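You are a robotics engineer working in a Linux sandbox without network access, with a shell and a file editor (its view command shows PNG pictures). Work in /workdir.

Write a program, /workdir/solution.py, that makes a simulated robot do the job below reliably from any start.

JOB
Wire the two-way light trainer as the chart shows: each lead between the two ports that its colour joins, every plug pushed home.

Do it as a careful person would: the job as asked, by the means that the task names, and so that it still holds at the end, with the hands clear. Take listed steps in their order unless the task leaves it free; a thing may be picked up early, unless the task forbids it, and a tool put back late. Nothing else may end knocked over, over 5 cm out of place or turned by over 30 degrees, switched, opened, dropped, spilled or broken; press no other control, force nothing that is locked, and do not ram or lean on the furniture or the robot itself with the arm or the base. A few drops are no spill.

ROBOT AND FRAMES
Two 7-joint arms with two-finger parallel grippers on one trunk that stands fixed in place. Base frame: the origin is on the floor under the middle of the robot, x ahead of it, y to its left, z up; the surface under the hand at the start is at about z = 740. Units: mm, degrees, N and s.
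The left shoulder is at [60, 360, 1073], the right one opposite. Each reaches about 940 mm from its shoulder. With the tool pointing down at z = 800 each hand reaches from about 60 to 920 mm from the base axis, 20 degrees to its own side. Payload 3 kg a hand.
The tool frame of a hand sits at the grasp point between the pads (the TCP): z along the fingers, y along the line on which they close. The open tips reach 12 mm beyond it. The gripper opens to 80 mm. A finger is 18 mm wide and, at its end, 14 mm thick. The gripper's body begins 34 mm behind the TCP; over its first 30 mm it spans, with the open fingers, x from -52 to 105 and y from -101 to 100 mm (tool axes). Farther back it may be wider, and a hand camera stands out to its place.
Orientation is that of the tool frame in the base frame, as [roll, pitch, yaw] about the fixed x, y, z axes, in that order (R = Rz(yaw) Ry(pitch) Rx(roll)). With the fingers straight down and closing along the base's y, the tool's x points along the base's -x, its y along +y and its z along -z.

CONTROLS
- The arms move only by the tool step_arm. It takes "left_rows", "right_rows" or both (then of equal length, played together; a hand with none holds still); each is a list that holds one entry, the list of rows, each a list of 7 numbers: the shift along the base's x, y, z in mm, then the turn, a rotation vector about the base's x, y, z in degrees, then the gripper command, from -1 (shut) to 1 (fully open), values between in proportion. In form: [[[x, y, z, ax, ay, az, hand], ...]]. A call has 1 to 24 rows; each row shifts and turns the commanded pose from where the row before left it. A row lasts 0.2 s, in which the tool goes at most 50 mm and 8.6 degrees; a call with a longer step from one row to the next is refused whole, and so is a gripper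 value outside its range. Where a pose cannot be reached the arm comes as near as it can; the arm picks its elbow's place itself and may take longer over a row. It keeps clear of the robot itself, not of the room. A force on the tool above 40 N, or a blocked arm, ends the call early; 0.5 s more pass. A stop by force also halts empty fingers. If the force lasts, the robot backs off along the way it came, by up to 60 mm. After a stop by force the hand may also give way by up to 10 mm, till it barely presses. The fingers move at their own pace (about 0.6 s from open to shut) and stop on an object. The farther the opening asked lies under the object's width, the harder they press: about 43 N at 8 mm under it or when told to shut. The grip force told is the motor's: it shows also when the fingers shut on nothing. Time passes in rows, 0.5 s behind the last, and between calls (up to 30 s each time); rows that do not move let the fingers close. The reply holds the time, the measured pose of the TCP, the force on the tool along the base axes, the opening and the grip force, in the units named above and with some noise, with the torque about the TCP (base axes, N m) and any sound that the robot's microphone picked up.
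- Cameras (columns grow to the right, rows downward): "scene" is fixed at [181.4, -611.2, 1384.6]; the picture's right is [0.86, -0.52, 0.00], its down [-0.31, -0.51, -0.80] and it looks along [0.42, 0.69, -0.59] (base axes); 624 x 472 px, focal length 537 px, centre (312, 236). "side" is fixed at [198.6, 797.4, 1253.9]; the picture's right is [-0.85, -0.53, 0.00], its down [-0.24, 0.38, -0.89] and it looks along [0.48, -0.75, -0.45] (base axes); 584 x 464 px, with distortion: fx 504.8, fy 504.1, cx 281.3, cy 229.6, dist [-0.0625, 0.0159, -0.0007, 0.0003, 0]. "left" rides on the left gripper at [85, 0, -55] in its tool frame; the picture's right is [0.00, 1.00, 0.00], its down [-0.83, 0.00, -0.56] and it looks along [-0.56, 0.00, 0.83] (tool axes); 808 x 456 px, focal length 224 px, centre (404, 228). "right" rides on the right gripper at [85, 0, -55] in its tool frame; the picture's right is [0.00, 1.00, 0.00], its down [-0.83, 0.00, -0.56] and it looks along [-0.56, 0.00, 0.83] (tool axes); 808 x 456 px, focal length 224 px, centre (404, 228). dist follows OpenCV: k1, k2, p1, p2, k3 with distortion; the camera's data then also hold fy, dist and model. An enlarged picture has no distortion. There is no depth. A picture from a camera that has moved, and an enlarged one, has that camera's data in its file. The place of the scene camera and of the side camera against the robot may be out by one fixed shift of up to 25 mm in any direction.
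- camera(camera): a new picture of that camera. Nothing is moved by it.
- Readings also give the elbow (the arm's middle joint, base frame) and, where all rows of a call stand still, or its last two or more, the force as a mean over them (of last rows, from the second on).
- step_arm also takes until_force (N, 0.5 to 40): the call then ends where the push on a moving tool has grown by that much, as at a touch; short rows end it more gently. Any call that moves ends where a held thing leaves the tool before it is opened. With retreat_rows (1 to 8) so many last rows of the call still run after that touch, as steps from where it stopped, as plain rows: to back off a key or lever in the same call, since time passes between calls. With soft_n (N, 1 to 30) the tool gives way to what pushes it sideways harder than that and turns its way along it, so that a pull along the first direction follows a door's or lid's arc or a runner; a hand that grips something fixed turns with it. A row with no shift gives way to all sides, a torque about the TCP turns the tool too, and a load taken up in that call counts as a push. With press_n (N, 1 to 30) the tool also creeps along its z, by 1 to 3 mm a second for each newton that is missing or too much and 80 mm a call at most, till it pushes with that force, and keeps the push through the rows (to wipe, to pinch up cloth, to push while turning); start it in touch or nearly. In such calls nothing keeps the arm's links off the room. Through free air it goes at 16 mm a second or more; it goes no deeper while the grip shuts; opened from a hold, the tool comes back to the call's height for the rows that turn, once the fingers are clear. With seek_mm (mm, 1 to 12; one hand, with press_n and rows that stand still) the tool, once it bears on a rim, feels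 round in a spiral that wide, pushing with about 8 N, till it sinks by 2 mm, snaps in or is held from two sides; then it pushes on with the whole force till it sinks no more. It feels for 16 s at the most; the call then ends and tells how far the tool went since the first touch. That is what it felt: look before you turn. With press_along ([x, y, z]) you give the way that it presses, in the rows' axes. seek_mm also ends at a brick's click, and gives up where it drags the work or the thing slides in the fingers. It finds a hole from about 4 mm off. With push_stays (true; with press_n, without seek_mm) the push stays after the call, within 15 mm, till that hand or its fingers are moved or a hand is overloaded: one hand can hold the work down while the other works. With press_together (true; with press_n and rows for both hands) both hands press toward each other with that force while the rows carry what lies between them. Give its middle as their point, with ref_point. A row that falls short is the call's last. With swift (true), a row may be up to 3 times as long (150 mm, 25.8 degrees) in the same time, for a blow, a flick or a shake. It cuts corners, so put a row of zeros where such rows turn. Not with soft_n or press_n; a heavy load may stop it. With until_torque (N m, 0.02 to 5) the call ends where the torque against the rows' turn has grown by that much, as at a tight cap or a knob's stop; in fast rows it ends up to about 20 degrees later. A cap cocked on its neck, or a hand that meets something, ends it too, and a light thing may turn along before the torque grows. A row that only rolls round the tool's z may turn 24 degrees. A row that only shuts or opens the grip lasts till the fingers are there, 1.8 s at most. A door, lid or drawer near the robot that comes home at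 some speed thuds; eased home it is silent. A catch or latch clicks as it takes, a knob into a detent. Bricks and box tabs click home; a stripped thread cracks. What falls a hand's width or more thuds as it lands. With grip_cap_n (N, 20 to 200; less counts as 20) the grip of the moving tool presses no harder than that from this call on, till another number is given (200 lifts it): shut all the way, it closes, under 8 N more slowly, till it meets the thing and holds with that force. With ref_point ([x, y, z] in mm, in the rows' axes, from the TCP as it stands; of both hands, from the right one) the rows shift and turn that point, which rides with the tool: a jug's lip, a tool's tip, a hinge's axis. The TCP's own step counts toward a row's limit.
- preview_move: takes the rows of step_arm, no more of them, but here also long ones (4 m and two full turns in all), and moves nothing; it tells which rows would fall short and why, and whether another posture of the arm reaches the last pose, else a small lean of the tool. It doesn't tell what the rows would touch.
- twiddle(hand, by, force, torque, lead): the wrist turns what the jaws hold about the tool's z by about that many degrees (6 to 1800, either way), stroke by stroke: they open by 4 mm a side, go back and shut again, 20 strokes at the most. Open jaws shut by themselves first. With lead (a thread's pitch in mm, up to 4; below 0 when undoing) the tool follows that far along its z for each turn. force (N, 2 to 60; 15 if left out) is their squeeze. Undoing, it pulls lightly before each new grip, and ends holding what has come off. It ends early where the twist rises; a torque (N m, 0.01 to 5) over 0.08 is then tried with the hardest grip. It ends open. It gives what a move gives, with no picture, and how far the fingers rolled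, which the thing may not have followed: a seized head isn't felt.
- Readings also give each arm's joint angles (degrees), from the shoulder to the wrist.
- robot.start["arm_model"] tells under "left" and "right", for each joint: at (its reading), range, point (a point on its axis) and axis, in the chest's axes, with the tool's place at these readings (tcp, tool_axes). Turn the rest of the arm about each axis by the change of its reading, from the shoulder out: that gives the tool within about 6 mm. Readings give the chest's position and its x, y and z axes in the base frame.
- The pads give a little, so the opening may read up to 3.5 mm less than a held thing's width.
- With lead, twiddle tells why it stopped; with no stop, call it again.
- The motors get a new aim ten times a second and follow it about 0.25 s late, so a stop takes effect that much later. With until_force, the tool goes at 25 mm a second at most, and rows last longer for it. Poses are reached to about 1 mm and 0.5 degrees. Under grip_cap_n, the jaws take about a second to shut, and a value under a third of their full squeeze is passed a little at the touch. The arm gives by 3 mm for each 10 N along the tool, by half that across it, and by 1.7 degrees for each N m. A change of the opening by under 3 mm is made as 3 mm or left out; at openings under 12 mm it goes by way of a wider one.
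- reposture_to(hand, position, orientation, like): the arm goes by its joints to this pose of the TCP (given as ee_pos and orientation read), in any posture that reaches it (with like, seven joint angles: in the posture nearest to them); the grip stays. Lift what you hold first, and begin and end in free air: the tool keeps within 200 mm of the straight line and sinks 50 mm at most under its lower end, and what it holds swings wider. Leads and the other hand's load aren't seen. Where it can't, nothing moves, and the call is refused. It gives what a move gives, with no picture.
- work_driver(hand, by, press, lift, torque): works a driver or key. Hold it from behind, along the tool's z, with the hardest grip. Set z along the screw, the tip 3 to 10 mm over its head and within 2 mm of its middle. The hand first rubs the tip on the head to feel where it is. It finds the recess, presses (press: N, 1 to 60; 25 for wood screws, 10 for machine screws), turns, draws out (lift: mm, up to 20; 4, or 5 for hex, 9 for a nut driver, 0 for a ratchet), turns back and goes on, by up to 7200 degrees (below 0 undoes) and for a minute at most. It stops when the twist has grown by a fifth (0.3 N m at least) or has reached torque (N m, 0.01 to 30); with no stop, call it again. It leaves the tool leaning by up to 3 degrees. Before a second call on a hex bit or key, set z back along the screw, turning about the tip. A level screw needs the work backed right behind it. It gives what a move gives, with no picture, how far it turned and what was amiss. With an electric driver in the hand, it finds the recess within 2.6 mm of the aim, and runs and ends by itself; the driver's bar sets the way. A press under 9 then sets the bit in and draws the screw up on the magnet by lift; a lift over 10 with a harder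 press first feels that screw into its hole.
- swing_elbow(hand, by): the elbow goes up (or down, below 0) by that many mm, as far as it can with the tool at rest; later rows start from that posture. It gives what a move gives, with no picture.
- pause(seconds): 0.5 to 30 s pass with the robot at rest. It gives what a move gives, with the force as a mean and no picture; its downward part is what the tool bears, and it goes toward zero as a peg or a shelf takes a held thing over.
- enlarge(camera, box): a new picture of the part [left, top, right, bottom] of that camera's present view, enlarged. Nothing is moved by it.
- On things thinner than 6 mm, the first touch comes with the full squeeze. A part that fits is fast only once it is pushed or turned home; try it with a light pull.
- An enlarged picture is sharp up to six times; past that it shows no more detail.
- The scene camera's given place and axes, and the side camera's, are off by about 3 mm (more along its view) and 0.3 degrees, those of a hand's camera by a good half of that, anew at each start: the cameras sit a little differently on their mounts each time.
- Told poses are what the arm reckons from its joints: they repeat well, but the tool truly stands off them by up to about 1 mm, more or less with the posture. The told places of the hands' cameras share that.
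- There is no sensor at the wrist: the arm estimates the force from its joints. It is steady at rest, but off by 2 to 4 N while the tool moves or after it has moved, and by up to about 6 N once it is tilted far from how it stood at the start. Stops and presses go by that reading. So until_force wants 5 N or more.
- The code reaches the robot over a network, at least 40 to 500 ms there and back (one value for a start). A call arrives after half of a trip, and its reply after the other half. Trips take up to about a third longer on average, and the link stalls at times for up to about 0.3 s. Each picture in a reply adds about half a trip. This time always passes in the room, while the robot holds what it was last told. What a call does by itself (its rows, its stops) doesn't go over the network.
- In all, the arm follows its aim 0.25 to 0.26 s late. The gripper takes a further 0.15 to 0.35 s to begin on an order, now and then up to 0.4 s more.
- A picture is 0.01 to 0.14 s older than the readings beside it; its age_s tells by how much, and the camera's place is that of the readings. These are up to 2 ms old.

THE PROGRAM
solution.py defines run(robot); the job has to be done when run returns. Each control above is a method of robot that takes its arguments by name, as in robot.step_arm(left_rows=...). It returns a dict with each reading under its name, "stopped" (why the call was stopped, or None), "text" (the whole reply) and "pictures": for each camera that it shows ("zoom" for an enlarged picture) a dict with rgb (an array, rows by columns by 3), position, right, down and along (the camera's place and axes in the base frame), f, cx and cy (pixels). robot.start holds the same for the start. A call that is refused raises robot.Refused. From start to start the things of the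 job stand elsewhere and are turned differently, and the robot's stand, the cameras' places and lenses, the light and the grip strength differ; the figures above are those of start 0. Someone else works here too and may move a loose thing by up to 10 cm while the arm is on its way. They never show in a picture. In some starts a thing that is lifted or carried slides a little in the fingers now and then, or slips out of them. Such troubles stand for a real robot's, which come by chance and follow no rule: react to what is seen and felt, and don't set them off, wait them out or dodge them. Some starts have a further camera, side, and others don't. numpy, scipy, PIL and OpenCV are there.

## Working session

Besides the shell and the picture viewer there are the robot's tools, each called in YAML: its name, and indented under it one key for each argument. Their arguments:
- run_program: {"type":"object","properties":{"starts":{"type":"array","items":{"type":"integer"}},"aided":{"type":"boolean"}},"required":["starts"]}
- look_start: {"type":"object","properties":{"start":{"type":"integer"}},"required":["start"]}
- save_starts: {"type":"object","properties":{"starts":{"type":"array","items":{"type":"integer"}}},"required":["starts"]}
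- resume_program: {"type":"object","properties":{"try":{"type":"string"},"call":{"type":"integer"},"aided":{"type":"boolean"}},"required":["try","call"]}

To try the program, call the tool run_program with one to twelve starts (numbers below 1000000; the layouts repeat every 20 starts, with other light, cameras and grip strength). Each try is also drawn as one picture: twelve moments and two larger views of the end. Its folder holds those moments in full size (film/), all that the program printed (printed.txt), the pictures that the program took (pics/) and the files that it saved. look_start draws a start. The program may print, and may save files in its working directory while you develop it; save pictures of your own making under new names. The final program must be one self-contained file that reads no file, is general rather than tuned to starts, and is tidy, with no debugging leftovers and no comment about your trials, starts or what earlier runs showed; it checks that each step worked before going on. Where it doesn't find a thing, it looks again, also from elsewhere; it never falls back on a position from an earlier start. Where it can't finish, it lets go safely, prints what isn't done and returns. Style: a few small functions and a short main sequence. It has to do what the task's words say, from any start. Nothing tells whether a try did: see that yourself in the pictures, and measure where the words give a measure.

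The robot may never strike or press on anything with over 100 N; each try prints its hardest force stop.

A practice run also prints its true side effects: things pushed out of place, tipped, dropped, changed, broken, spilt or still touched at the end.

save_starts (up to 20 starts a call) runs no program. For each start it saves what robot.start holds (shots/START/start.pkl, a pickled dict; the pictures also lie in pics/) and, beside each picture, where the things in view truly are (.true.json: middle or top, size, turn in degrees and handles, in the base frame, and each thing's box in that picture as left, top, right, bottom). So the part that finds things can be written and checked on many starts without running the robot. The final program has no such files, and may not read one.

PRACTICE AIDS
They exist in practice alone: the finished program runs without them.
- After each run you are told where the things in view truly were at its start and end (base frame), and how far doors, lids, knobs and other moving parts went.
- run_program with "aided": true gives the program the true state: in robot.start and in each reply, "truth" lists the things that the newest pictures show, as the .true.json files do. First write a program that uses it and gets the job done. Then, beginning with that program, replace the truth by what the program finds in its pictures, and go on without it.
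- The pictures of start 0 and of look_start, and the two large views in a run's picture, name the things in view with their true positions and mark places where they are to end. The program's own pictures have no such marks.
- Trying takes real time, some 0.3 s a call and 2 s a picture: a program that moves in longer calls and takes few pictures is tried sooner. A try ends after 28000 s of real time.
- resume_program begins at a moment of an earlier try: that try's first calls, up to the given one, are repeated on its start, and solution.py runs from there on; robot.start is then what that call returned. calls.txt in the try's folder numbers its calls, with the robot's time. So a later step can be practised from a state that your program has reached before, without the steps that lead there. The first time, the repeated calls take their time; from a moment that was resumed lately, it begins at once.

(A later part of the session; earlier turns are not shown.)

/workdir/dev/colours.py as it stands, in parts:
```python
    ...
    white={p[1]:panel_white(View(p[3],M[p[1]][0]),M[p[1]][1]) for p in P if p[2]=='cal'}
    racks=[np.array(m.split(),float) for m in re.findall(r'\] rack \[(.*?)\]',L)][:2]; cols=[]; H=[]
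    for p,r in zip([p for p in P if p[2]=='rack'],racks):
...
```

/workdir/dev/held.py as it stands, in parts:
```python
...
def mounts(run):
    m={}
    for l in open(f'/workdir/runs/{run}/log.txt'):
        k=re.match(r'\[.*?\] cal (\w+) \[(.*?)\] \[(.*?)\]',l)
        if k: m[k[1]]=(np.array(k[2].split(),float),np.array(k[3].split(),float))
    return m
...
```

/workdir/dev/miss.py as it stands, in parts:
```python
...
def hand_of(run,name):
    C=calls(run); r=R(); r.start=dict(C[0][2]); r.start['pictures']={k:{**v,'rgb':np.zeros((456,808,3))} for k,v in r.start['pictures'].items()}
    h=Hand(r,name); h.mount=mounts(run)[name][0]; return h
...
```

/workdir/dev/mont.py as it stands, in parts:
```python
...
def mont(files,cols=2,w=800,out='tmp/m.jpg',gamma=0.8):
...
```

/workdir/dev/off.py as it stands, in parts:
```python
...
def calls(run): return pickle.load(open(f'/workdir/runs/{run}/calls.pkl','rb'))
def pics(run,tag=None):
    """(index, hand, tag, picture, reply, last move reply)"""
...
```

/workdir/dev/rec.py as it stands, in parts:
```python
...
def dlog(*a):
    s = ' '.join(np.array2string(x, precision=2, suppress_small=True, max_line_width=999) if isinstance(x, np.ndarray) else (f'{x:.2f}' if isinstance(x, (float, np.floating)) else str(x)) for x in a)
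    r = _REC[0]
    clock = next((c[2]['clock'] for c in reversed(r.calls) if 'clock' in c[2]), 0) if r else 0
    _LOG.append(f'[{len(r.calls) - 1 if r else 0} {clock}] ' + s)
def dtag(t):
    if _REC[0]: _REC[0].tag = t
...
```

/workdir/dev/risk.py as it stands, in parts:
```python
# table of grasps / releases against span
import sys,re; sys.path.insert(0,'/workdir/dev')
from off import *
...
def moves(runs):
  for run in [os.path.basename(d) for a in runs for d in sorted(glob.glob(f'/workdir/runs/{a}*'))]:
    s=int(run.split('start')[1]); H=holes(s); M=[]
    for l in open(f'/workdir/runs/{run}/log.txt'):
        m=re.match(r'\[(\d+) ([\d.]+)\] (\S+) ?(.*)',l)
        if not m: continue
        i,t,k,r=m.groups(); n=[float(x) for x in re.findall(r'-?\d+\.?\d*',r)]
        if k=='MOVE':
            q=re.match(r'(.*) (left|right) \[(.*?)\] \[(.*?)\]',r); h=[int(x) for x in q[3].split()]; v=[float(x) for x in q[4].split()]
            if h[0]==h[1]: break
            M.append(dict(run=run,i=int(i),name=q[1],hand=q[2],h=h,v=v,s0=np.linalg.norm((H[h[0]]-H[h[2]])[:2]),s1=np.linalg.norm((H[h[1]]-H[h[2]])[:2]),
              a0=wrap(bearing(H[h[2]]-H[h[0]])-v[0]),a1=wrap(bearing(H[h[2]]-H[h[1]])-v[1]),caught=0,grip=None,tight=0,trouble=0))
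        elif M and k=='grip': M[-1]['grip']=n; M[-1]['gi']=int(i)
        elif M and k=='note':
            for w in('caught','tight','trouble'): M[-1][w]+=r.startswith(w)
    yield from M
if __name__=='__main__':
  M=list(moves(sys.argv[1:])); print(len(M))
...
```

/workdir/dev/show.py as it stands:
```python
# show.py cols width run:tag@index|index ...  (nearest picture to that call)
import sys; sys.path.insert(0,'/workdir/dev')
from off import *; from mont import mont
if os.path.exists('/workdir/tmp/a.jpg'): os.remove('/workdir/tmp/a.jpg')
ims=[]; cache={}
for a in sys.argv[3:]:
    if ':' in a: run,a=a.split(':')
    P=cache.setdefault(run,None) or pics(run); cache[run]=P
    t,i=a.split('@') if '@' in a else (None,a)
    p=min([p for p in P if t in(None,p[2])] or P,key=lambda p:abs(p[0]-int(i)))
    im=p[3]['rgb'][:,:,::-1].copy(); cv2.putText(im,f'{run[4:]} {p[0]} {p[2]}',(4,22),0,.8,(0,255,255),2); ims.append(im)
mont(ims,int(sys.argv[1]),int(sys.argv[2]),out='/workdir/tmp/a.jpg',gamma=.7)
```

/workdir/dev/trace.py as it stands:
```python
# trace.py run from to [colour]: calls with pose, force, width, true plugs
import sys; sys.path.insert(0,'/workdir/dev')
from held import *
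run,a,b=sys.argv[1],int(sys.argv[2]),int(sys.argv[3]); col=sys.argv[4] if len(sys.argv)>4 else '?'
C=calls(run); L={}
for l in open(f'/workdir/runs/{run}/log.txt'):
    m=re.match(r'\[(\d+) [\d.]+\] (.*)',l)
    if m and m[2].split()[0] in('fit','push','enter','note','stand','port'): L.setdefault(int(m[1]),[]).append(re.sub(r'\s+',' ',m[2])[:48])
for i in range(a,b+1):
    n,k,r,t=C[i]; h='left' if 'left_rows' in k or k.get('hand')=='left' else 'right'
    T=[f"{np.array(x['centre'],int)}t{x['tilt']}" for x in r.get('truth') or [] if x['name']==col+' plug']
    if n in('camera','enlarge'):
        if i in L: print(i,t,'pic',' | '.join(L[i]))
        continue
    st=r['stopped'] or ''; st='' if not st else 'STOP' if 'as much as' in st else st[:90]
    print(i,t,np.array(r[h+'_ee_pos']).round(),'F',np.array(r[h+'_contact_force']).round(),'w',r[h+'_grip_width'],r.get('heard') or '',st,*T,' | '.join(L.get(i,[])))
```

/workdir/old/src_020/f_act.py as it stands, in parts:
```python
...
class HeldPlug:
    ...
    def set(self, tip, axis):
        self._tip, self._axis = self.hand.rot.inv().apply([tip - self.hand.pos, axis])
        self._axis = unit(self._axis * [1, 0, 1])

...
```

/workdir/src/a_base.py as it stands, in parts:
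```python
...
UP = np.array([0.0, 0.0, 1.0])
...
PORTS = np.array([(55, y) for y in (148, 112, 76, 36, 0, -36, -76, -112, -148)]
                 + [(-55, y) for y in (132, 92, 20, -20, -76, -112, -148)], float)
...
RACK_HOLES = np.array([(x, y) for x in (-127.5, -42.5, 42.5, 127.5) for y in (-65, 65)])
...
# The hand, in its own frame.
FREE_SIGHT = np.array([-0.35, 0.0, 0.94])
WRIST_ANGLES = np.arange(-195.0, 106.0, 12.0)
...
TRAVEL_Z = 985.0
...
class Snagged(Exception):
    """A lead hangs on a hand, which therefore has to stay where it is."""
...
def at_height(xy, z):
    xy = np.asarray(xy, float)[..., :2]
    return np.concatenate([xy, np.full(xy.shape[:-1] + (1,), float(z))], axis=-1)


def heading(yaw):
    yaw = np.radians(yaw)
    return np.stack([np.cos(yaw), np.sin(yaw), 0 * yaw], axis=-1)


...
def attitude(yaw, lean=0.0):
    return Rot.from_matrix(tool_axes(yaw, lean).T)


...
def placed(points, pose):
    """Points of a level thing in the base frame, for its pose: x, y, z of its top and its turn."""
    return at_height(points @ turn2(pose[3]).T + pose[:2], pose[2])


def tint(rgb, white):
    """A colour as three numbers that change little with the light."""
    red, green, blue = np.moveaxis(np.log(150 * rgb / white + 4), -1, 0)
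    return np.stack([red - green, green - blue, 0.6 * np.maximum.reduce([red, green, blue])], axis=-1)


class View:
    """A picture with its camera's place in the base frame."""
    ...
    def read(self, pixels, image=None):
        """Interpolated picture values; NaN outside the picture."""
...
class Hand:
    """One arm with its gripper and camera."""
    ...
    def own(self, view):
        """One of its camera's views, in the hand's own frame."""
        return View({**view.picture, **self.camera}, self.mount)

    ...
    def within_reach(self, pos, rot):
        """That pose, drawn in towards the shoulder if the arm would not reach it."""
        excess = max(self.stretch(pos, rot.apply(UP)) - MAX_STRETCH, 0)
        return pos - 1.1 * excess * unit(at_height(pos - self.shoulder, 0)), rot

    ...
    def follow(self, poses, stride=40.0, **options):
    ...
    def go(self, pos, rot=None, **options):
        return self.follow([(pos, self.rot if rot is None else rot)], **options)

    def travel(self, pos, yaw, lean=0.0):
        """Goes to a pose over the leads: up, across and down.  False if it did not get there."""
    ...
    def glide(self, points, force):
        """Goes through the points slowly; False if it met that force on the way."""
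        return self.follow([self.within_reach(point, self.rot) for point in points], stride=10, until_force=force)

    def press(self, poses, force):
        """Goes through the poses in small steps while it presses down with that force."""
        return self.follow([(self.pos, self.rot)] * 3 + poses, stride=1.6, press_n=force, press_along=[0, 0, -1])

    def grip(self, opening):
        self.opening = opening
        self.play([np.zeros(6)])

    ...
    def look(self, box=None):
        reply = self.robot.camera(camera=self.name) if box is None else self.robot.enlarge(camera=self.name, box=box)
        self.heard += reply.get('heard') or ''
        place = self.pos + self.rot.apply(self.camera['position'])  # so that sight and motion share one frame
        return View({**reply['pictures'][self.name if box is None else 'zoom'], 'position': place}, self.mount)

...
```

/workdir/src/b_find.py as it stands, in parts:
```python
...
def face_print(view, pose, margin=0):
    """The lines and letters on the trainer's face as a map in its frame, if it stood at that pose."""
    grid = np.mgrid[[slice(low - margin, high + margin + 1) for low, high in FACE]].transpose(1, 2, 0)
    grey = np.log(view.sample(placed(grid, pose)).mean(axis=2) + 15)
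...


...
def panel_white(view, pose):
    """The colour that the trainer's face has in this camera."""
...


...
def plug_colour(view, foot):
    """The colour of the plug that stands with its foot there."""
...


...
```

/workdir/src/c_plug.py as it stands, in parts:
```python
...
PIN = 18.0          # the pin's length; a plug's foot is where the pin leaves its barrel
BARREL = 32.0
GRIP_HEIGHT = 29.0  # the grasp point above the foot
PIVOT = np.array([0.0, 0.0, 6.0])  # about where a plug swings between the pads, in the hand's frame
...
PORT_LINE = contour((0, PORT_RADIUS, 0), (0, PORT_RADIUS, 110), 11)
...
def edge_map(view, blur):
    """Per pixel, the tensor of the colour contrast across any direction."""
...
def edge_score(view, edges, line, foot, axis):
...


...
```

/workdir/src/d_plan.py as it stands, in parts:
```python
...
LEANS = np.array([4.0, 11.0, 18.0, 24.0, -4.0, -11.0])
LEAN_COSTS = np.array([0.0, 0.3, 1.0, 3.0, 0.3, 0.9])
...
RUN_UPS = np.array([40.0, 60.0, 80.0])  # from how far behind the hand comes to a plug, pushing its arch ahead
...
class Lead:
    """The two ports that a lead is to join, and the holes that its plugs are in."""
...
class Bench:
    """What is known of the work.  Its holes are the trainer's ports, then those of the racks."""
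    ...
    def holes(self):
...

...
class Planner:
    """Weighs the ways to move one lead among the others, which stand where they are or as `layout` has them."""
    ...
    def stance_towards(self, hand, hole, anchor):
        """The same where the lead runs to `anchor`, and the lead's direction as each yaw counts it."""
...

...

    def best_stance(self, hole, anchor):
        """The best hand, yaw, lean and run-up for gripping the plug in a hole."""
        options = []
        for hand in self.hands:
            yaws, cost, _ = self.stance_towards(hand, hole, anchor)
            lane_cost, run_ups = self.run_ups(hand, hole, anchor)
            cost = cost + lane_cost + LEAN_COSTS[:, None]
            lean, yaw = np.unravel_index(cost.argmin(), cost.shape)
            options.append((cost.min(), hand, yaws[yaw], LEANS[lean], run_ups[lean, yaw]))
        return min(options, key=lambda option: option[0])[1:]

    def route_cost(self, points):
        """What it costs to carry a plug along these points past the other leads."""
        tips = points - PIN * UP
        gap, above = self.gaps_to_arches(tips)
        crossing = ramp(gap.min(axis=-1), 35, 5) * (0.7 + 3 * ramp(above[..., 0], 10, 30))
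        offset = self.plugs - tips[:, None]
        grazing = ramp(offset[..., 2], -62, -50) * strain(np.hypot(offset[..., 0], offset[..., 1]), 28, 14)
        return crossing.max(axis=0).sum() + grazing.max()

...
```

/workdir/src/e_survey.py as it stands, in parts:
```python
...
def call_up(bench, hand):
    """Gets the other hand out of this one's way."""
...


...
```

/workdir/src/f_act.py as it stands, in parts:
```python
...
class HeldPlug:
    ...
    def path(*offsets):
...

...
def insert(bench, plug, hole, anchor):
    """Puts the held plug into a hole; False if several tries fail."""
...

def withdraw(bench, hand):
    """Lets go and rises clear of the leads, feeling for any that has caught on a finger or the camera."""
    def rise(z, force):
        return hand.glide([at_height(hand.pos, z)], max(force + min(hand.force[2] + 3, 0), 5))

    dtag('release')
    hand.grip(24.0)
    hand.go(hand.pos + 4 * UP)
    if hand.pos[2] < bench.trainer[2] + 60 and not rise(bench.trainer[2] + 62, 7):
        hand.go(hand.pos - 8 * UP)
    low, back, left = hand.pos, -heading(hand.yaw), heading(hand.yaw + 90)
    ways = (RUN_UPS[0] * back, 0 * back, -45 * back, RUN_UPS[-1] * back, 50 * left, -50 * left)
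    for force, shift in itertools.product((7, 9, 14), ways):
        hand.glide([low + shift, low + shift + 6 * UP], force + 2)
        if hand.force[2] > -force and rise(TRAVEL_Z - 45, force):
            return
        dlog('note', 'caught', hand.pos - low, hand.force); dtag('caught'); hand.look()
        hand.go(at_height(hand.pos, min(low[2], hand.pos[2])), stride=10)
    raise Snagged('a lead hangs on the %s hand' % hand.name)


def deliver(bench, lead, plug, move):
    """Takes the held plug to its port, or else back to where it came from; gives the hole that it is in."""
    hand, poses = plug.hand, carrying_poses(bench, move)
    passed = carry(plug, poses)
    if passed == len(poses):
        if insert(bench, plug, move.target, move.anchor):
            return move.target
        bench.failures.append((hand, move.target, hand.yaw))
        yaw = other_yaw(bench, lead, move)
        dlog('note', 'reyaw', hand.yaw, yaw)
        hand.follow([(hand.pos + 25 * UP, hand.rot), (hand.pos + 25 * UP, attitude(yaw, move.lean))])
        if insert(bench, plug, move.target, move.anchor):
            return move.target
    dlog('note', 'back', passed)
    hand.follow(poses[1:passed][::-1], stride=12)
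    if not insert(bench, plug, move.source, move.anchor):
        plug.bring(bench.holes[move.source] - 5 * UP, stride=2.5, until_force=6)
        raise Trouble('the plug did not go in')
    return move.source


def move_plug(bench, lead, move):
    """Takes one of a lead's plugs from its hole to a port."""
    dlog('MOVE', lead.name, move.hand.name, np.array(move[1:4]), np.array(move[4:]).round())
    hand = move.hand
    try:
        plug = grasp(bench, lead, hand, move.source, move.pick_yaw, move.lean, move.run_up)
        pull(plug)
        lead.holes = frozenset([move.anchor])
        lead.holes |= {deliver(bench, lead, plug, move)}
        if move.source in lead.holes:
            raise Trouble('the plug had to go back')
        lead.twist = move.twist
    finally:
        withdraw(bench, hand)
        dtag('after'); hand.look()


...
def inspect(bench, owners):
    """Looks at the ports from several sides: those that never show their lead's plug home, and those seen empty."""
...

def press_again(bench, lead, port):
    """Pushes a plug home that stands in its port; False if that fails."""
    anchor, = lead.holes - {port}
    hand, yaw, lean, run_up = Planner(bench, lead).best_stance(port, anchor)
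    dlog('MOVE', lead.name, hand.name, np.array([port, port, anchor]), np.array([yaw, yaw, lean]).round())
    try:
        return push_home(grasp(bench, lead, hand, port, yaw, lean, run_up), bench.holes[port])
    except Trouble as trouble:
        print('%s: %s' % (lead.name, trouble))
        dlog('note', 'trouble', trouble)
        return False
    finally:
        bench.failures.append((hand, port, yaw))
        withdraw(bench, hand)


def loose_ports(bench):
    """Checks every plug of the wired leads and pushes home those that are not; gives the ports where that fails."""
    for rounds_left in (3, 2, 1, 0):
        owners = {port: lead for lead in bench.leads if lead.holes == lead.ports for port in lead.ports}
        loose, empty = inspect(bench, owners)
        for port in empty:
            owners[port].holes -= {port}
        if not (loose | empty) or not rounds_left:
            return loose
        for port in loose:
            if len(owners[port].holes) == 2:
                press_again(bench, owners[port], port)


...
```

View /workdir/tmp/a.jpg

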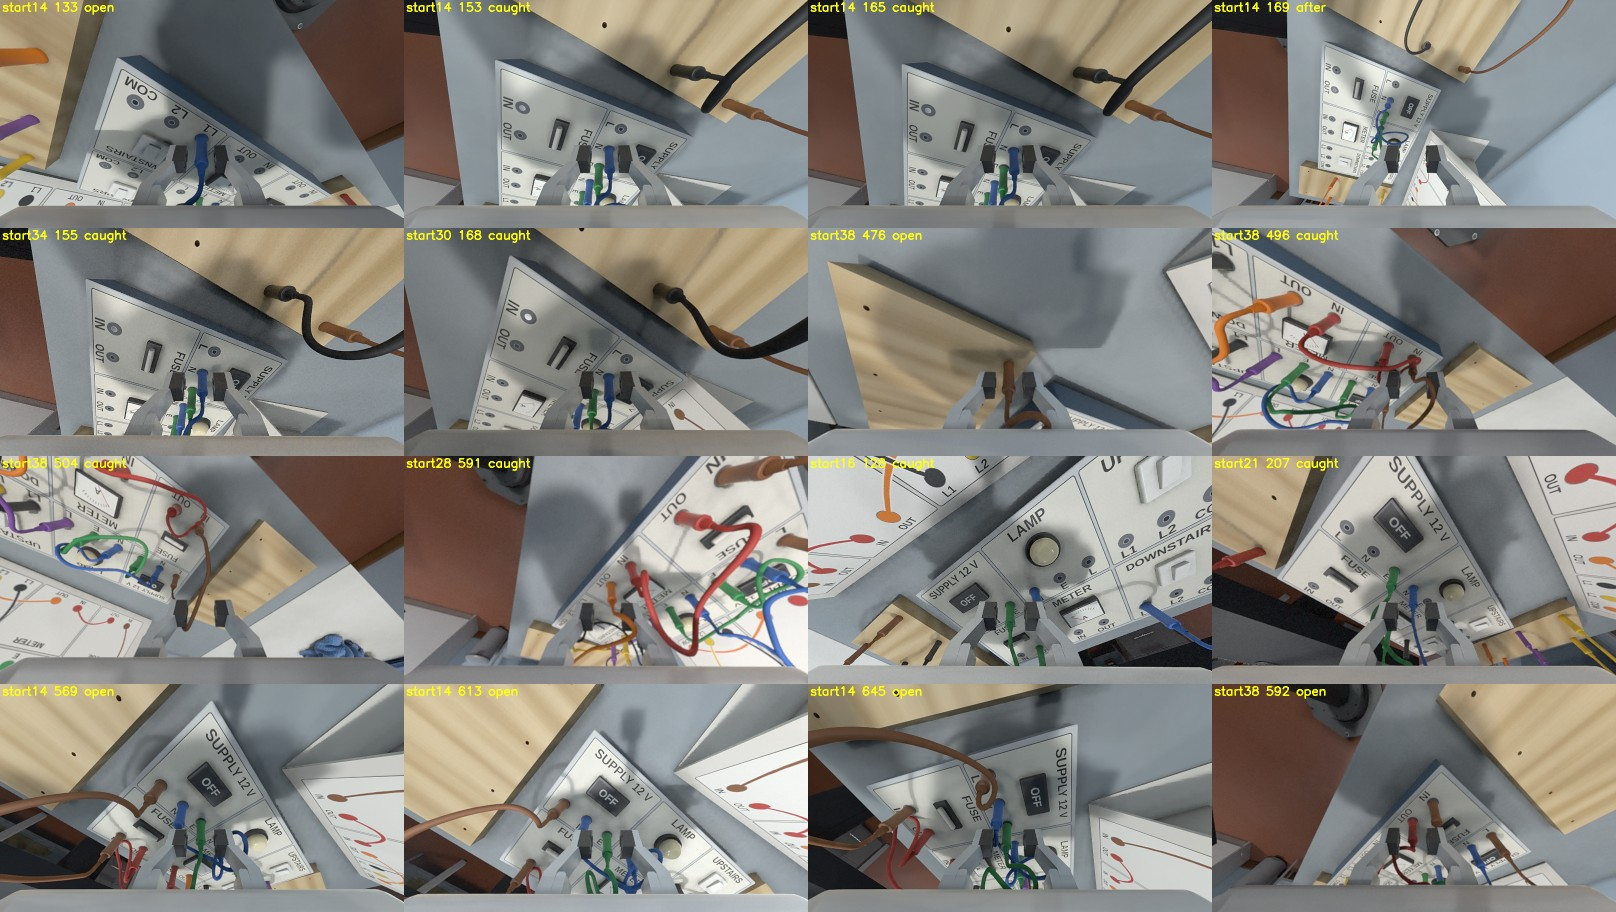

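```bash
cd /workdir && python3 dev/trace.py 027_start14 148 169 green | cut -c1-150; python3 dev/trace.py 027_start14 566 572 green | cut -c1-150;  python3 dev/trace.py 027_start38 492 545 brown | cut -c1-130 | grep -v pic | head -24; python3 - <<'E'
import sys; sys.path.insert(0,'dev')
from off import *
C=calls('027_start14')
for i in (126,149,153,169):
    print(i,[(x['name'],np.array(x['corners'],int).tolist() if 'corners' in x else x) for x in C[i][2].get('truth') or [] if x['name'] in('green lead','blue lead')])
E
```

```text
148 release [722.  72. 802.] F [-2. -1.  3.] w 24.4   [728  35 791]t0 [733 -41 791]t0 
149 release [721.  73. 833.] F [-1. -1. -3.] w 24.4  STOP [728  35 791]t1 [733 -41 791]t1 
150 release [722.  73. 825.] F [-0. -0.  0.] w 24.4   [728  35 791]t1 [733 -41 791]t0 
151 release [706.  97. 821.] F [ 1. -2. -3.] w 24.4  STOP [727  35 791]t2 [733 -41 791]t1 
152 release [705.  96. 826.] F [ 1. -4. -2.] w 24.4  STOP [727  35 791]t2 [733 -41 791]t2 note caught [-16.3 23.5 0.4] [ 1.2 -4.3 -1.9]
154 caught [706.  97. 825.] F [ 0. -5. -3.] w 24.4   [727  35 791]t2 [733 -41 791]t2 
155 caught [722.  73. 832.] F [ 0. -2. -2.] w 24.4   [728  35 791]t1 [733 -41 791]t1 
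156 caught [722.  72. 838.] F [-2. -2. -3.] w 24.4  STOP [728  35 794]t1 [733 -41 791]t1 note caught [-0.1 -0.2 12.3] [-1.8 -1.5 -2.8]
158 caught [722.  73. 827.] F [-2. -2.  1.] w 24.4   [728  35 794]t1 [733 -41 791]t1 
159 caught [734.  50. 825.] F [-2.  2.  0.] w 24.4  STOP [729  34 794]t3 [733 -41 791]t0 
160 caught [733.  50. 835.] F [-1. -1. -3.] w 24.4  STOP [728  34 794]t2 [733 -41 791]t1 note caught [ 11.2 -22.7 10.1] [-0.7 -1.2 -2.9]
162 caught [734.  49. 828.] F [-0. -0.  3.] w 24.4   [728  34 794]t2 [733 -41 791]t0 
163 caught [704.  99. 822.] F [ 1. -3. -2.] w 24.4  STOP [727  36 794]t2 [733 -41 791]t2 
164 caught [704.  98. 826.] F [ 2. -4. -4.] w 24.4  STOP [727  36 794]t3 [733 -40 791]t2 note caught [-17.5 25.9 0.6] [ 2.2 -3.7 -3.9]
166 caught [703.  99. 825.] F [ 2. -5. -4.] w 24.4   [727  36 794]t3 [733 -40 791]t2 
167 caught [763.  95. 825.] F [0. 1. 1.] w 24.4  STOP [728  35 794]t1 [733 -41 791]t1 
168 caught [764.  95. 940.] F [ 2. -1. -2.] w 24.4   [728  35 794]t1 [733 -41 791]t1 
566 pre [751.  67. 841.] F [1. 2. 1.] w 24.4   [728  35 794]t0 [733 -41 791]t0 
568 grasp [742.  56. 837.] F [4. 5. 4.] w 24.4  STOP [728  34 794]t0 [733 -41 791]t0 
569 open pic note trouble the fingers did not get down to the
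570 release [742.  56. 837.] F [5. 6. 2.] w 24.4   [728  34 794]t0 [733 -41 791]t0 
571 release [742.  56. 839.] F [ 7.  5. -3.] w 24.1   [728  34 794]t0 [733 -41 791]t0 
572 release [739.  51. 842.] F [ 2.  0. -1.] w 24.4   [728  34 794]t0 [733 -41 791]t0 
492 release [510.  29. 802.] F [-2.  1.  3.] w 24.2   [622  42 791]t0 [511  29 791]t1 
493 release [510.  30. 841.] F [-1.  1. -1.] w 24.4   [622  42 791]t0 [511  29 791]t0 
494 release [485.  14. 840.] F [ 3.  2. -2.] w 23.9  STOP [621  42 791]t1 [510  29 791]t4 
495 release [486.  15. 848.] F [ 5.  4. -5.] w 23.9  STOP [621  42 791]t1 [510  29 791]t4 note caught [-23. -15.5 7. ] [ 5.3 3.5 -
497 caught [485.  14. 842.] F [ 3.  3. -2.] w 23.9   [621  42 791]t1 [510  29 791]t4 
498 caught [508.  29. 847.] F [-2.  1. -1.] w 24.4   [621  42 791]t1 [511  29 791]t1 
499 caught [508.  29. 878.] F [ 1.  2. -3.] w 24.2  STOP [621  42 791]t1 [511  30 792]t1 note caught [-1.2 -1.2 36.7] [ 0.7 1.7 -3
501 caught [508.  29. 843.] F [-1.  2.  1.] w 24.4   [621  42 791]t1 [511  29 792]t1 
502 caught [548.  54. 847.] F [-2.  1. -1.] w 24.4   [622  42 791]t0 [511  29 792]t1 
503 caught [548.  55. 906.] F [ 0.  1. -4.] w 24.6  STOP [621  42 791]t3 [511  29 792]t0 note caught [38.6 24.9 64.4] [ 0.3 1. -4.
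505 caught [547.  55. 842.] F [-1.  1.  1.] w 24.4   [622  42 791]t0 [511  29 792]t0 
506 caught [442. -13. 847.] F [-1.  2. -1.] w 24.4   [622  42 791]t0 [511  29 792]t0 
507 caught [444. -14. 903.] F [ 3. -1. -2.] w 25.1  STOP [622  42 791]t0 [511  29 792]t0 note caught [-66. -44. 61.5] [ 2.6 -1. -2
509 caught [442. -13. 842.] F [-2.  1. -0.] w 24.4   [622  42 791]t0 [511  29 792]t0 
510 caught [481.  62. 842.] F [-2. -3.  0.] w 25.1  STOP [622  42 791]t0 [512  30 792]t1 
511 caught [480.  61. 852.] F [ 0. -4. -4.] w 25.3  STOP [622  42 791]t0 [512  30 792]t1 note caught [-30. 30.7 11.1] [ 0.5 -4.5 -
513 caught [480.  62. 842.] F [-2. -2.  0.] w 24.8   [622  42 791]t0 [512  30 792]t1 
514 caught [497.  40. 841.] F [-5.  4. -1.] w 23.2  STOP [622  42 791]t0 [513  28 792]t5 
515 caught [498.  38. 882.] F [-2.  0. -2.] w 24.4  STOP [622  42 791]t0 [512  29 792]t1 note caught [-11. 8.2 41.2] [-2.5 0.2 -2.
517 caught [499.  38. 844.] F [-1. -1.  3.] w 24.8   [622  42 791]t0 [511  30 792]t2 
518 caught [475.  10. 846.] F [-2.  2. -1.] w 24.4   [622  42 791]t0 [511  29 792]t1 
519 caught [475.   9. 904.] F [-1. -2. -4.] w 25.1  STOP [622  42 791]t0 [511  29 792]t1 note caught [-34.4 -21.7 62.5] [-0.6 -1.6
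521 caught [475.  10. 842.] F [-2.  1.  0.] w 24.4   [622  42 791]t0 [511  29 792]t1 
522 caught [508.  30. 845.] F [-5. -0. -3.] w 24.2   [622  42 791]t0 [512  30 792]t3 
126 [('green lead', [[707, 50, 880], [733, -41, 823], [754, -23, 856], [712, 49, 867]]), ('blue lead', [[628, -125, 818], [637, -131, 847], [730, -5, 823], [703, -7, 841]])]
149 [('green lead', [[730, 39, 846], [733, -40, 823], [733, -40, 818], [743, 46, 908]]), ('blue lead', [[716, 59, 840], [731, -5, 818], [780, 41, 840], [725, 71, 827]])]
153 [('green lead', [[718, 67, 873], [733, -39, 819], [733, -39, 819], [723, 67, 896]]), ('blue lead', [[716, 59, 840], [731, -5, 818], [780, 42, 837], [725, 71, 827]])]
169 [('green lead', [[733, 52, 872], [733, -41, 818], [734, -40, 828], [747, 50, 910]]), ('blue lead', [[723, -2, 837], [731, -5, 818], [781, 42, 838], [724, 71, 832]])]
```

```bash
cd /workdir
grep -E "^\[(29[0-9]|3[0-9][0-9]) " runs/027_start28/log.txt | grep -E "gap|push|fit|enter|port" | cut -c1-110 | head -44; python3 dev/show.py 4 404 027_start28:first@303 seat@307 seat@313 seat@318 first@323 seat@332 seat@340 seat@358
```

```text
[302 706.6] fit True 0.26 [ 0.04 -0.03 -0.43] 0.53 0.89 [-3.34 -0.12 47.33]
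[302 706.6] port True [0.16 0.09 0.  ]
[305 711.8] enter 5.26 [-0.34 -0.27] [-1.6  0.   3.5]
[307 714.6] gap 8.40 0.44 0.39 [-1.4 -0.8  0. ]
[307 714.6] push 16.46 none False [-1.8  0.7 22.4] False
[309 717.5] gap 8.60 0.44 0.39 [-1.4 -0.4  0. ]
[309 717.5] push 17.16 none False [ 1.7  1.5 20.7] False
[311 720.5] gap -0.40 0.44 0.42 [-0.2  0.   0. ]
[311 720.5] push 17.86 none False [-5.  -1.5 22.2] False
[313 723.5] gap 8.40 0.44 0.39 [-0.8 -0.4  0. ]
[313 723.5] push 18.96 none False [ 5.8  5.  20.6] False
[315 727.2] gap -0.40 0.46 0.44 [-0.4  0.   0. ]
[315 727.2] push 20.36 none False [-8.3 -2.6 23.1] False
[321 733.0] fit False -0.63 [-4.99  0.78 -1.01] 0.51 0.45 [-8.33  0.66 46.32]
[321 733.0] port True [ 0.08 -0.21  0.  ]
[325 737.3] fit True -1.24 [-0.85  0.34 -5.11] 0.62 0.45 [-4.19  0.22 42.23]
[330 744.9] enter 4.75 [0.15 0.41] [-2.7  2.9  3.8]
[332 747.6] gap 0.60 0.45 0.44 [-0.4  0.2  0. ]
[332 747.6] push 15.74 none False [-2.2  1.9 22.9] False
[334 750.6] gap 0.00 0.44 0.45 [ 0.  -0.2  0. ]
[334 750.6] push 15.74 none False [ 3.1  5.3 20.2] False
[336 753.6] gap 1.40 0.46 0.45 [-0.4  0.   0. ]
[336 753.6] push 16.04 1.40 False [-5.6  1.8 22. ] False
[338 756.6] gap 0.20 0.43 0.45 [0.  0.2 0. ]
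[338 756.6] push 16.44 none False [ 6.5  7.  21.6] False
[340 760.4] gap 2.00 0.44 0.48 [0.2 0.4 0. ]
[340 760.4] push 17.85 none False [-8.9 -1.4 23.9] False
[342 764.2] gap 1.60 0.45 0.45 [-0.4  0.4  0. ]
[342 764.2] push 19.04 none False [ 8.6  7.6 24. ] False
[344 768.0] gap 6.00 0.32 0.51 [ 1.6 -1.6  0. ]
[344 768.0] push 22.85 none False [-9.4 -2.  26.1] False
[350 774.2] fit True -4.17 [-0.23  0.01 -8.79] 0.54 -4.57 [-4.43  0.07 33.43]
[350 774.2] port True [-0.03 -0.1   0.  ]
[353 779.6] enter 4.36 [0.03 0.19] [-2.6  0.   5.7]
[355 782.4] gap 5.00 0.41 0.50 [-0.4  0.2  0. ]
[355 782.4] push 15.83 none False [-5.6 -1.1 24.4] True
[357 785.4] gap 5.20 0.43 0.48 [-0.2  0.2  0. ]
[357 785.4] push 15.83 none False [ 3.3  3.  20.3] True
[359 788.3] gap 7.20 0.42 0.47 [-0.4  0.2  0. ]
[359 788.3] push 15.83 none False [-7.2 -2.1 22.4] True
[361 791.4] gap 5.20 0.43 0.47 [-0.2  0.4  0. ]
[361 791.4] push 15.82 none False [ 9.   4.9 20.7] True
[363 795.1] gap 5.20 0.41 0.48 [-0.4  0.2  0. ]
[363 795.1] push 15.93 none False [-8.9 -4.4 24.7] True
```

View /workdir/tmp/a.jpg

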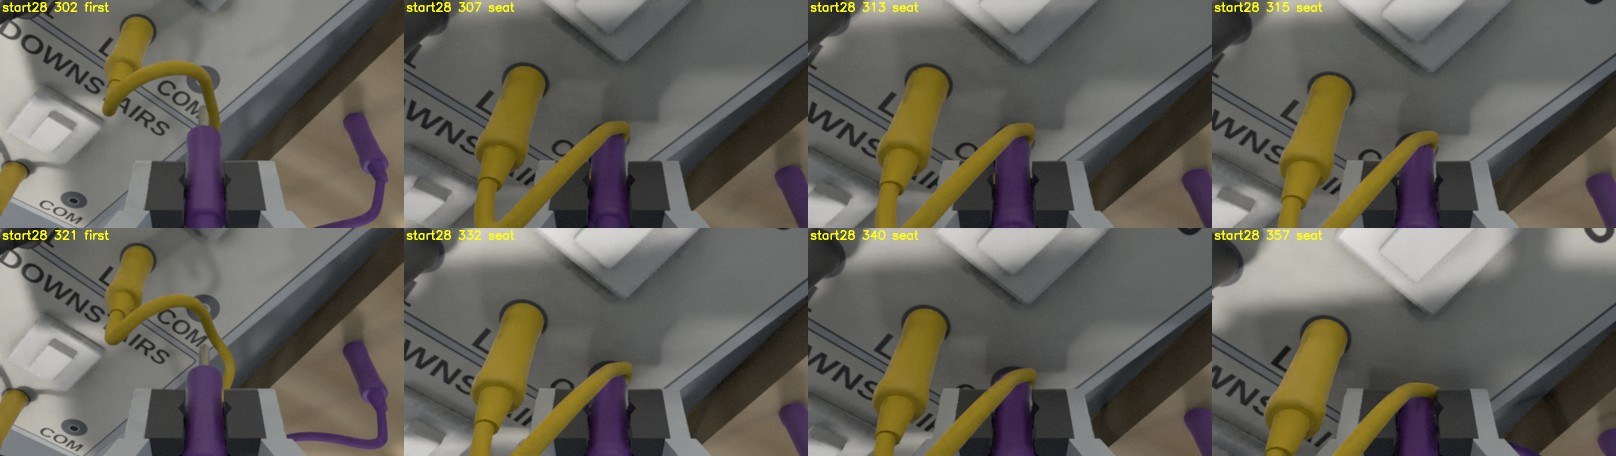

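```bash
cd /workdir
cat > dev/opens.py <<'E'
import sys; sys.path.insert(0,'/workdir/dev')
from off import *; from mont import mont
import risk
ims=[]
for run in sorted(os.path.basename(d) for d in glob.glob(f'/workdir/runs/{sys.argv[1]}*')):
    P=pics(run,'open'); M=list(risk.moves([run]))
    for m in M:
        if m['h'][2]<16 and m['s0']<float(sys.argv[2]):
            p=[p for p in P if p[0]>m['i']][0]; im=p[3]['rgb'][290:420,294:514,::-1].copy()
            cv2.putText(im,f"{run[9:]}@{p[0]} {m['s0']:.0f} a{m['a0']:.0f}"+(' C' if m['caught'] or m['tight'] else ''),(2,12),0,.42,(0,255,255),1); ims.append(im)
print(len(ims)); mont(ims[:64],8,204,out='/workdir/tmp/a.jpg',gamma=.7)
E
OMP_NUM_THREADS=1 python3 dev/opens.py 027 143
```

```text
48
```

View /workdir/tmp/a.jpg

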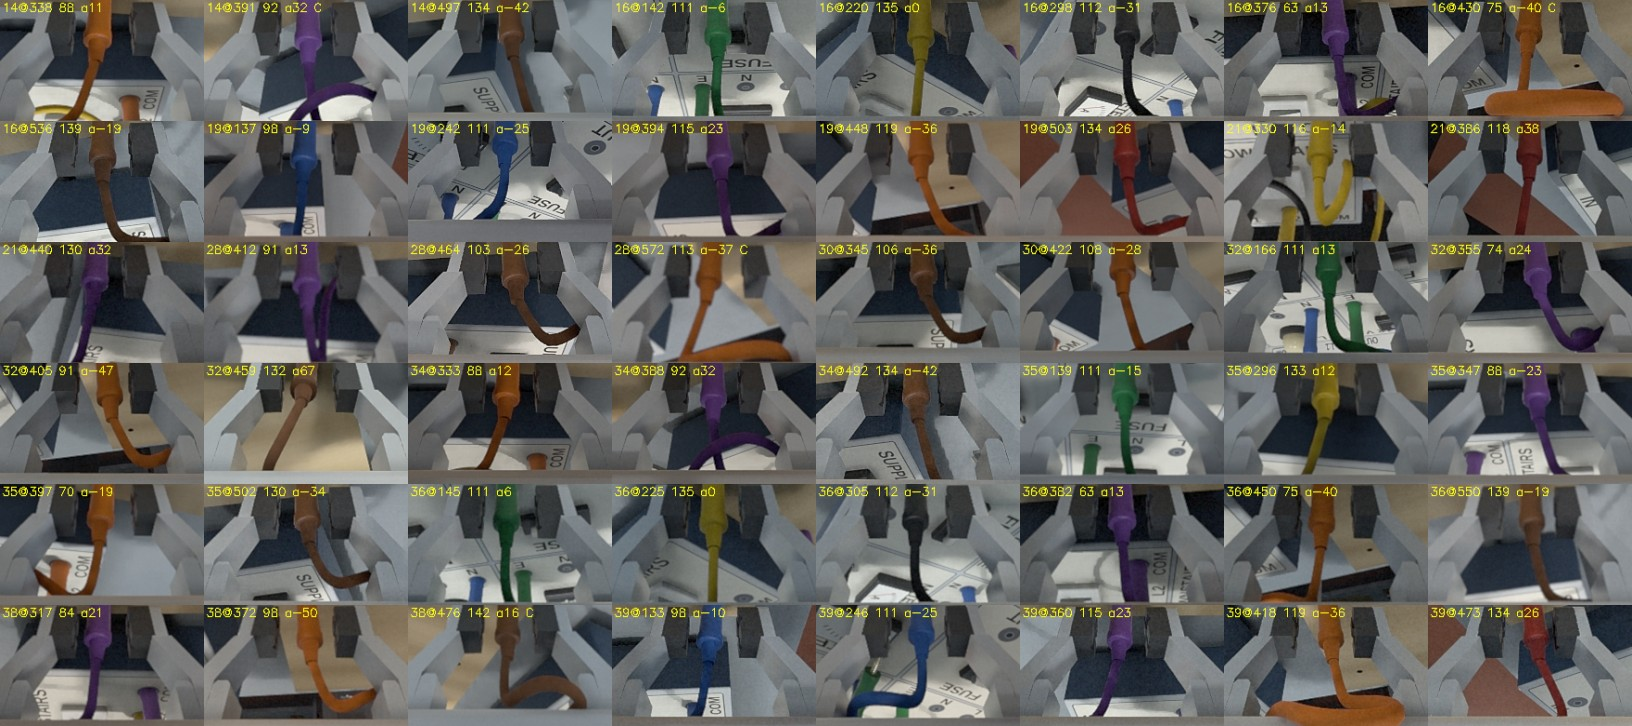

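```bash
cd /workdir && cat dev/e12.py dev/build.sh; ls dev
```

```text
def run(robot):
    robot.start = dict(robot.start)
    robot.start['pictures'] = {n: robot.camera(camera=n)['pictures'][n] for n in ('left', 'right')}
    o, h = Hand(robot, 'left'), Hand(robot, 'right')
    h.opening = 0
    target = h.pos + [-30, 40, 50]
    o.travel(target - 230 * heading(-70) + 110 * UP, -70, -30)
    def see():
        o.look(o.box_round(target, 220)); h.look()
        v = View(robot.camera(camera='scene')['pictures']['scene']); c = v.project(target)
        robot.enlarge(camera='scene', box=[int(c[0] - 110), int(c[1] - 80), int(c[0] + 110), int(c[1] + 80)])
        dlog(h.pos, h.force, h.reply.get('heard'), h.reply['stopped'])
    see()
    h.go(h.pos + 35 * UP, stride=5, until_force=7); see()
    h.go(h.pos + 45 * UP, stride=5, until_force=7); see()
#!/bin/sh
cd /workdir; cat src/*.py "$@" dev/rec.py > solution.py; python3 -m py_compile solution.py && echo built
audit_test.py
build.sh
catches.py
colours.py
e1.py
e10.py
e11.py
e12.py
e2.py
e3.py
e4.py
e5.py
e6.py
e7.py
e8.py
e9.py
fake.py
fit_test.py
fitview.py
geo.py
held.py
layouts.pkl
lib0.py
miss.py
mont.py
off.py
opens.py
order.py
plan_test.py
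rec.py
risk.py
seated.py
show.py
summ.py
swings.py
trace.py
viz.py
watch.py
why.py
```

```bash
cd /workdir && cat > dev/snap.py <<'E'
# snap.py run idx -> tmp/snap.py with restore(robot) giving the bench as it was at that call
import sys,base64,zlib; sys.path.insert(0,'/workdir/dev')
from miss import *
import risk
def snapshot(run,idx):
    P=pics(run); M=mounts(run); L=open(f'/workdir/runs/{run}/log.txt').read(); C=calls(run)
    cal=[p for p in P if p[2]=='cal']; V=lambda p:View(p[3],M[p[1]][0])
    white={p[1]:panel_white(V(p),M[p[1]][1]) for p in cal}
    def fine(v,T):
        e=edge_map(v,1.0); return max((T+[0,0,0,d] for d in np.arange(-.006,.0061,.001)),key=lambda q:edge_score(v,e,PORT_LINE,placed(PORTS,q),UP).sum())
    poses={n:fine(V([p for p in cal if p[1]==n][0]),M[n][1]) for n in M}
    face=np.median([face_print(V(p),poses[p[1]]) for p in cal],axis=0)
    T=(poses['left']+poses['right'])/2
    for m in re.finditer(r'\[(\d+) [\d.]+\] follow \[(.*?)\] (\S+)',L):
        if int(m[1])<=idx and float(m[3])>.14: T[:2]=np.array(m[2].split(),float)[:2]
    racks=[np.array(m.split(),float) for m in re.findall(r'\] rack \[(.*?)\]',L)][:2]; racks=[np.r_[r[:2],762,r[2]] for r in racks]; cols=[]
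    for p,r in zip([p for p in P if p[2]=='rack'],racks):
        cols+=list(tint(np.reshape([plug_colour(V(p),f) for f in placed(RACK_HOLES,r)],(-1,2,3)).mean(1),white[p[1]]))
    chart=np.array(re.findall(r'\] chart \S+ \[(.*?)\]',L)[-1].split(),float)
    W=[(10,11),(2,4),(6,13),(0,9),(1,3),(12,15),(5,8),(7,14)]; holes=[{16+2*i,17+2*i} for i in range(8)]; tw=[0.]*8
    ms=[m for m in risk.moves([run]) if m['i']<idx]; done=[int(x) for x in re.findall(r'\[(\d+) [\d.]+\] push',L)]
    for m,n in zip(ms,ms[1:]+[{'i':idx}]):
        k=[i for i,h in enumerate(holes) if m['h'][2] in h][0]
        if m['grip'] and m['grip'][0]>8:
            holes[k]={m['h'][2]}|({m['h'][1]} if any(m['i']<d<=n['i'] for d in done) else set()); tw[k]=m['v'][4]
    return dict(mount={n:M[n][0] for n in M},white=white,camera={n:hand_of(run,n).camera for n in M},face=face.astype(np.float32),T=T,racks=racks,chart=chart,W=W,holes=holes,cols=cols,tw=tw)
RESTORE='''
def restore(robot, S=None):
    import pickle, base64, zlib
    S = S or pickle.loads(zlib.decompress(base64.b64decode(SNAP)))
    robot.start = dict(robot.start); robot.start.setdefault('arm_model', S.get('arm_model'))
    if 'left' not in robot.start['pictures'] or 'rgb' not in robot.start['pictures']['left'] or 'right' not in robot.start['pictures']:
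        robot.start['pictures'] = {n: robot.camera(camera=n)['pictures'][n] for n in ('left', 'right')}
    hands = [Hand(robot, n) for n in ('left', 'right')]
    for h in hands:
        h.mount, h.white, h.camera = S['mount'][h.name], S['white'][h.name], S['camera'][h.name]
        h.eye = h.own(View(robot.start['pictures'][h.name])); h.opening = 0.0 if h.width < 14 else h.width
    leads = [Lead(p, h, c) for p, h, c in zip(S['W'], S['holes'], S['cols'])]
    for l, t in zip(leads, S['tw']): l.twist = t
    return Bench(hands, S['T'], S['face'], S['racks'], S['chart'], leads)
'''
if __name__=='__main__':
    S=snapshot(sys.argv[1],int(sys.argv[2])); print(S['T'],S['holes'])
    open('/workdir/tmp/snap.py','w').write('\nSNAP = %r\n'%base64.b64encode(zlib.compress(pickle.dumps(S)))+RESTORE)
E
python3 - <<'E'
p='src/f_act.py'; s=open(p).read()
a=s.index("def withdraw"); b=s.index("def deliver")
s=s[:a]+'''def withdraw(bench, hand):
    """Lets go and rises clear of the leads, feeling for any that has caught on a finger or the camera."""
    def rise(z, force):
        return hand.creep([at_height(hand.pos, z)], max(force + min(hand.force[2] + 3, 0), 5))

    dtag('release')
    hand.go(hand.pos + 4 * UP)
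    if hand.pos[2] < bench.trainer[2] + 60 and not rise(bench.trainer[2] + 62, 6.5):
        hand.go(hand.pos - 8 * UP)
    low, back, left = hand.pos, -heading(hand.yaw), heading(hand.yaw + 90)
    ways = (RUN_UPS[0] * back, 0 * back, 50 * left, -50 * left, -45 * back, RUN_UPS[-1] * back)
    for force, shift in itertools.product((6.5, 9, 14), ways):
        hand.creep([low + shift, low + shift + 6 * UP], force + 2)
        if hand.force[2] > -force and rise(TRAVEL_Z - 45, force):
            return
        dlog('note', 'caught', hand.pos - low, hand.force); dtag('caught'); hand.look()
        hand.go(at_height(hand.pos, min(low[2], hand.pos[2])), stride=10)
    raise Snagged('a lead hangs on the %s hand' % hand.name)


'''+s[b:]
s=s.replace('''    finally:
        withdraw(bench, hand)
        dtag('after')''','''    finally:
        hand.grip(24.0)
        withdraw(bench, hand)
        dtag('after')''')
a=s.index("def press_again"); b=s.index("def loose_ports")
s=s[:a]+'''def press_again(bench, lead, port):
    """Presses on the top of a plug that stands in its port, with the fingers shut."""
    anchor, = lead.holes - {port}
    hand, yaw, lean = Planner(bench, lead).best_stance(port, anchor)
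    dlog('MOVE', lead.name, hand.name, np.array([port, port, anchor]), np.array([yaw, yaw, lean]).round())
    call_up(bench, hand)
    hand.opening = 0.0
    top, back = bench.holes[port] + PLUG_HEIGHT * UP - attitude(yaw, lean).apply(FINGERTIP), -heading(yaw)
    dtag('thumb')
    if hand.travel(top + 60 * back + 90 * UP, yaw, lean):
        hand.glide([top + 45 * back + 50 * UP, top + 16 * back + 24 * UP, top + 14 * UP], 12)
        dtag('open'); hand.look(); dlog('note', 'over', hand.pos - top, hand.force)
        if np.linalg.norm((hand.pos - top)[:2]) < 4:
            hand.follow([(top - 16 * UP, hand.rot)], stride=2.5, until_force=24)
            hand.look(); dlog('note', 'thumb', hand.pos - top, hand.force)
    bench.failures.append((hand, port, yaw))
    withdraw(bench, hand)


'''+s[b:]
open(p,'w').write(s)
p='src/d_plan.py'; s=open(p).read()
a=s.index("    def best_stance"); b=s.index("    def route_cost")
s=s[:a]+'''    def best_stance(self, hole, anchor):
        """The best hand, yaw and lean for working on the plug in a hole."""
        options = []
        for hand in self.hands:
            yaws, cost, _ = self.stance_towards(hand, hole, anchor)
            lean, yaw = np.unravel_index((cost + LEAN_COSTS[:, None]).argmin(), cost.shape)
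            options.append((cost[lean, yaw] + LEAN_COSTS[lean], hand, yaws[yaw], LEANS[lean]))
        return min(options, key=lambda option: option[0])[1:]

'''+s[b:]
open(p,'w').write(s)
p='src/a_base.py'; s=open(p).read()
s=s.replace('''    def press(self''','''    def creep(self, points, force):
        """The same more slowly still, so that it stops before a taut lead draws a plug."""
        return self.follow([self.within_reach(point, self.rot) for point in points], stride=2.4, until_force=force)

    def press(self''').replace("FREE_SIGHT =","FINGERTIP = np.array([0.0, 0.0, 12.0])\nFREE_SIGHT =")
open(p,'w').write(s)
p='src/c_plug.py'; s=open(p).read()
s=s.replace("BARREL = 32.0\n","PLUG_HEIGHT = 40.0  # from its foot to where the cable leaves it\n")
open(p,'w').write(s)
E
cat > dev/e13.py <<'E'


def run(robot):
    bench = restore(robot)
    owners = {port: lead for lead in bench.leads for port in lead.holes}
    for port in (2, 3, 10, 7, 1, 14):
        press_again(bench, owners[port], port)
    print(inspect(bench, owners))
E
OMP_NUM_THREADS=1 python3 dev/snap.py 027_start14 562 && dev/build.sh tmp/snap.py dev/e13.py && python3 dev/fake.py; python3 -c "
import sys; sys.path.insert(0,'dev')
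from off import *
C=calls('027_start14'); print([(i,C[i][0],C[i][3]) for i in range(558,564)])"; sed -n 559,564p runs/027_start14/calls.txt | cut -c1-100
```

```text
[678.46 -44.71 779.46   0.07] [{10, 11}, {2, 4}, {13, 6}, {0, 9}, {1, 3}, {12, 15}, {8, 5}, {14, 7}]
built
undefined set()
attrs {'fun'}
unused set()
[(558, 'step_arm', 'audit'), (559, 'step_arm', 'audit'), (560, 'enlarge', 'audit'), (561, 'step_arm', 'audit'), (562, 'enlarge', 'audit'), (563, 'step_arm', 'audit')]
559 1269.7 s step_arm
560 1270.0 s enlarge
561 1275.2 s step_arm
562 1275.4 s enlarge
563 1279.2 s step_arm
564 1283.7 s step_arm
```

resume_program:
  try: "027_start14"
  call: 561
  aided: true

```text
start 14: the program ran to its end; ended at 1522 s after 84 calls; force stops 0; side effects: none; picture: runs/028_start14/film.png
truly, at the start (base frame, mm): red lead middle [574.0, 254.0, 850.0]; red plug middle [574.0, 319.0, 773.0], turned -90.0 degrees; red plug middle [574.0, 189.0, 773.0], turned -90.0 degrees; green lead middle [659.0, 254.0, 850.0]; green plug middle [659.0, 319.0, 773.0], turned -90.0 degrees; green plug middle [659.0, 189.0, 773.0], turned -90.0 degrees; black lead middle [744.0, 254.0, 850.0]; black plug middle [744.0, 319.0, 773.0], turned -90.0 degrees; black plug middle [744.0, 189.0, 773.0], turned -90.0 degrees; brown lead middle [829.0, 254.0, 850.0]; brown plug middle [829.0, 319.0, 773.0], turned -90.0 degrees; brown plug middle [829.0, 189.0, 773.0], turned -90.0 degrees; blue lead middle [574.0, -346.0, 850.0]; blue plug middle [574.0, -281.0, 773.0], turned -90.0 degrees; blue plug middle [574.0, -411.0, 773.0], turned -90.0 degrees; orange lead middle [659.0, -346.0, 850.0]
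truly, at the end (base frame, mm): red lead middle [601.0, 31.0, 816.0]; red plug middle [617.0, 43.0, 791.0], turned 61.0 degrees; red plug middle [622.0, -29.0, 791.0], turned 173.0 degrees; green lead middle [746.0, 20.0, 832.0]; green plug middle [728.0, 34.0, 791.0], turned -175.0 degrees; green plug middle [733.0, -41.0, 792.0], turned -60.0 degrees; black lead middle [680.0, -88.0, 828.0]; black plug middle [738.0, -117.0, 791.0], turned -35.0 degrees; black plug middle [629.0, -125.0, 791.0], turned -129.0 degrees; brown lead middle [674.0, 123.0, 852.0]; brown plug middle [723.0, 106.0, 791.0], turned 14.0 degrees; brown plug middle [614.0, 83.0, 791.0], turned 162.0 degrees; blue lead middle [737.0, 35.0, 825.0]; blue plug middle [731.0, -5.0, 791.0], turned -75.0 degrees; blue plug middle [725.0, 71.0, 791.0], turned 21.0 degrees; orange lead middle [630.0, -126.0, 858.0]
(set(), set())
```

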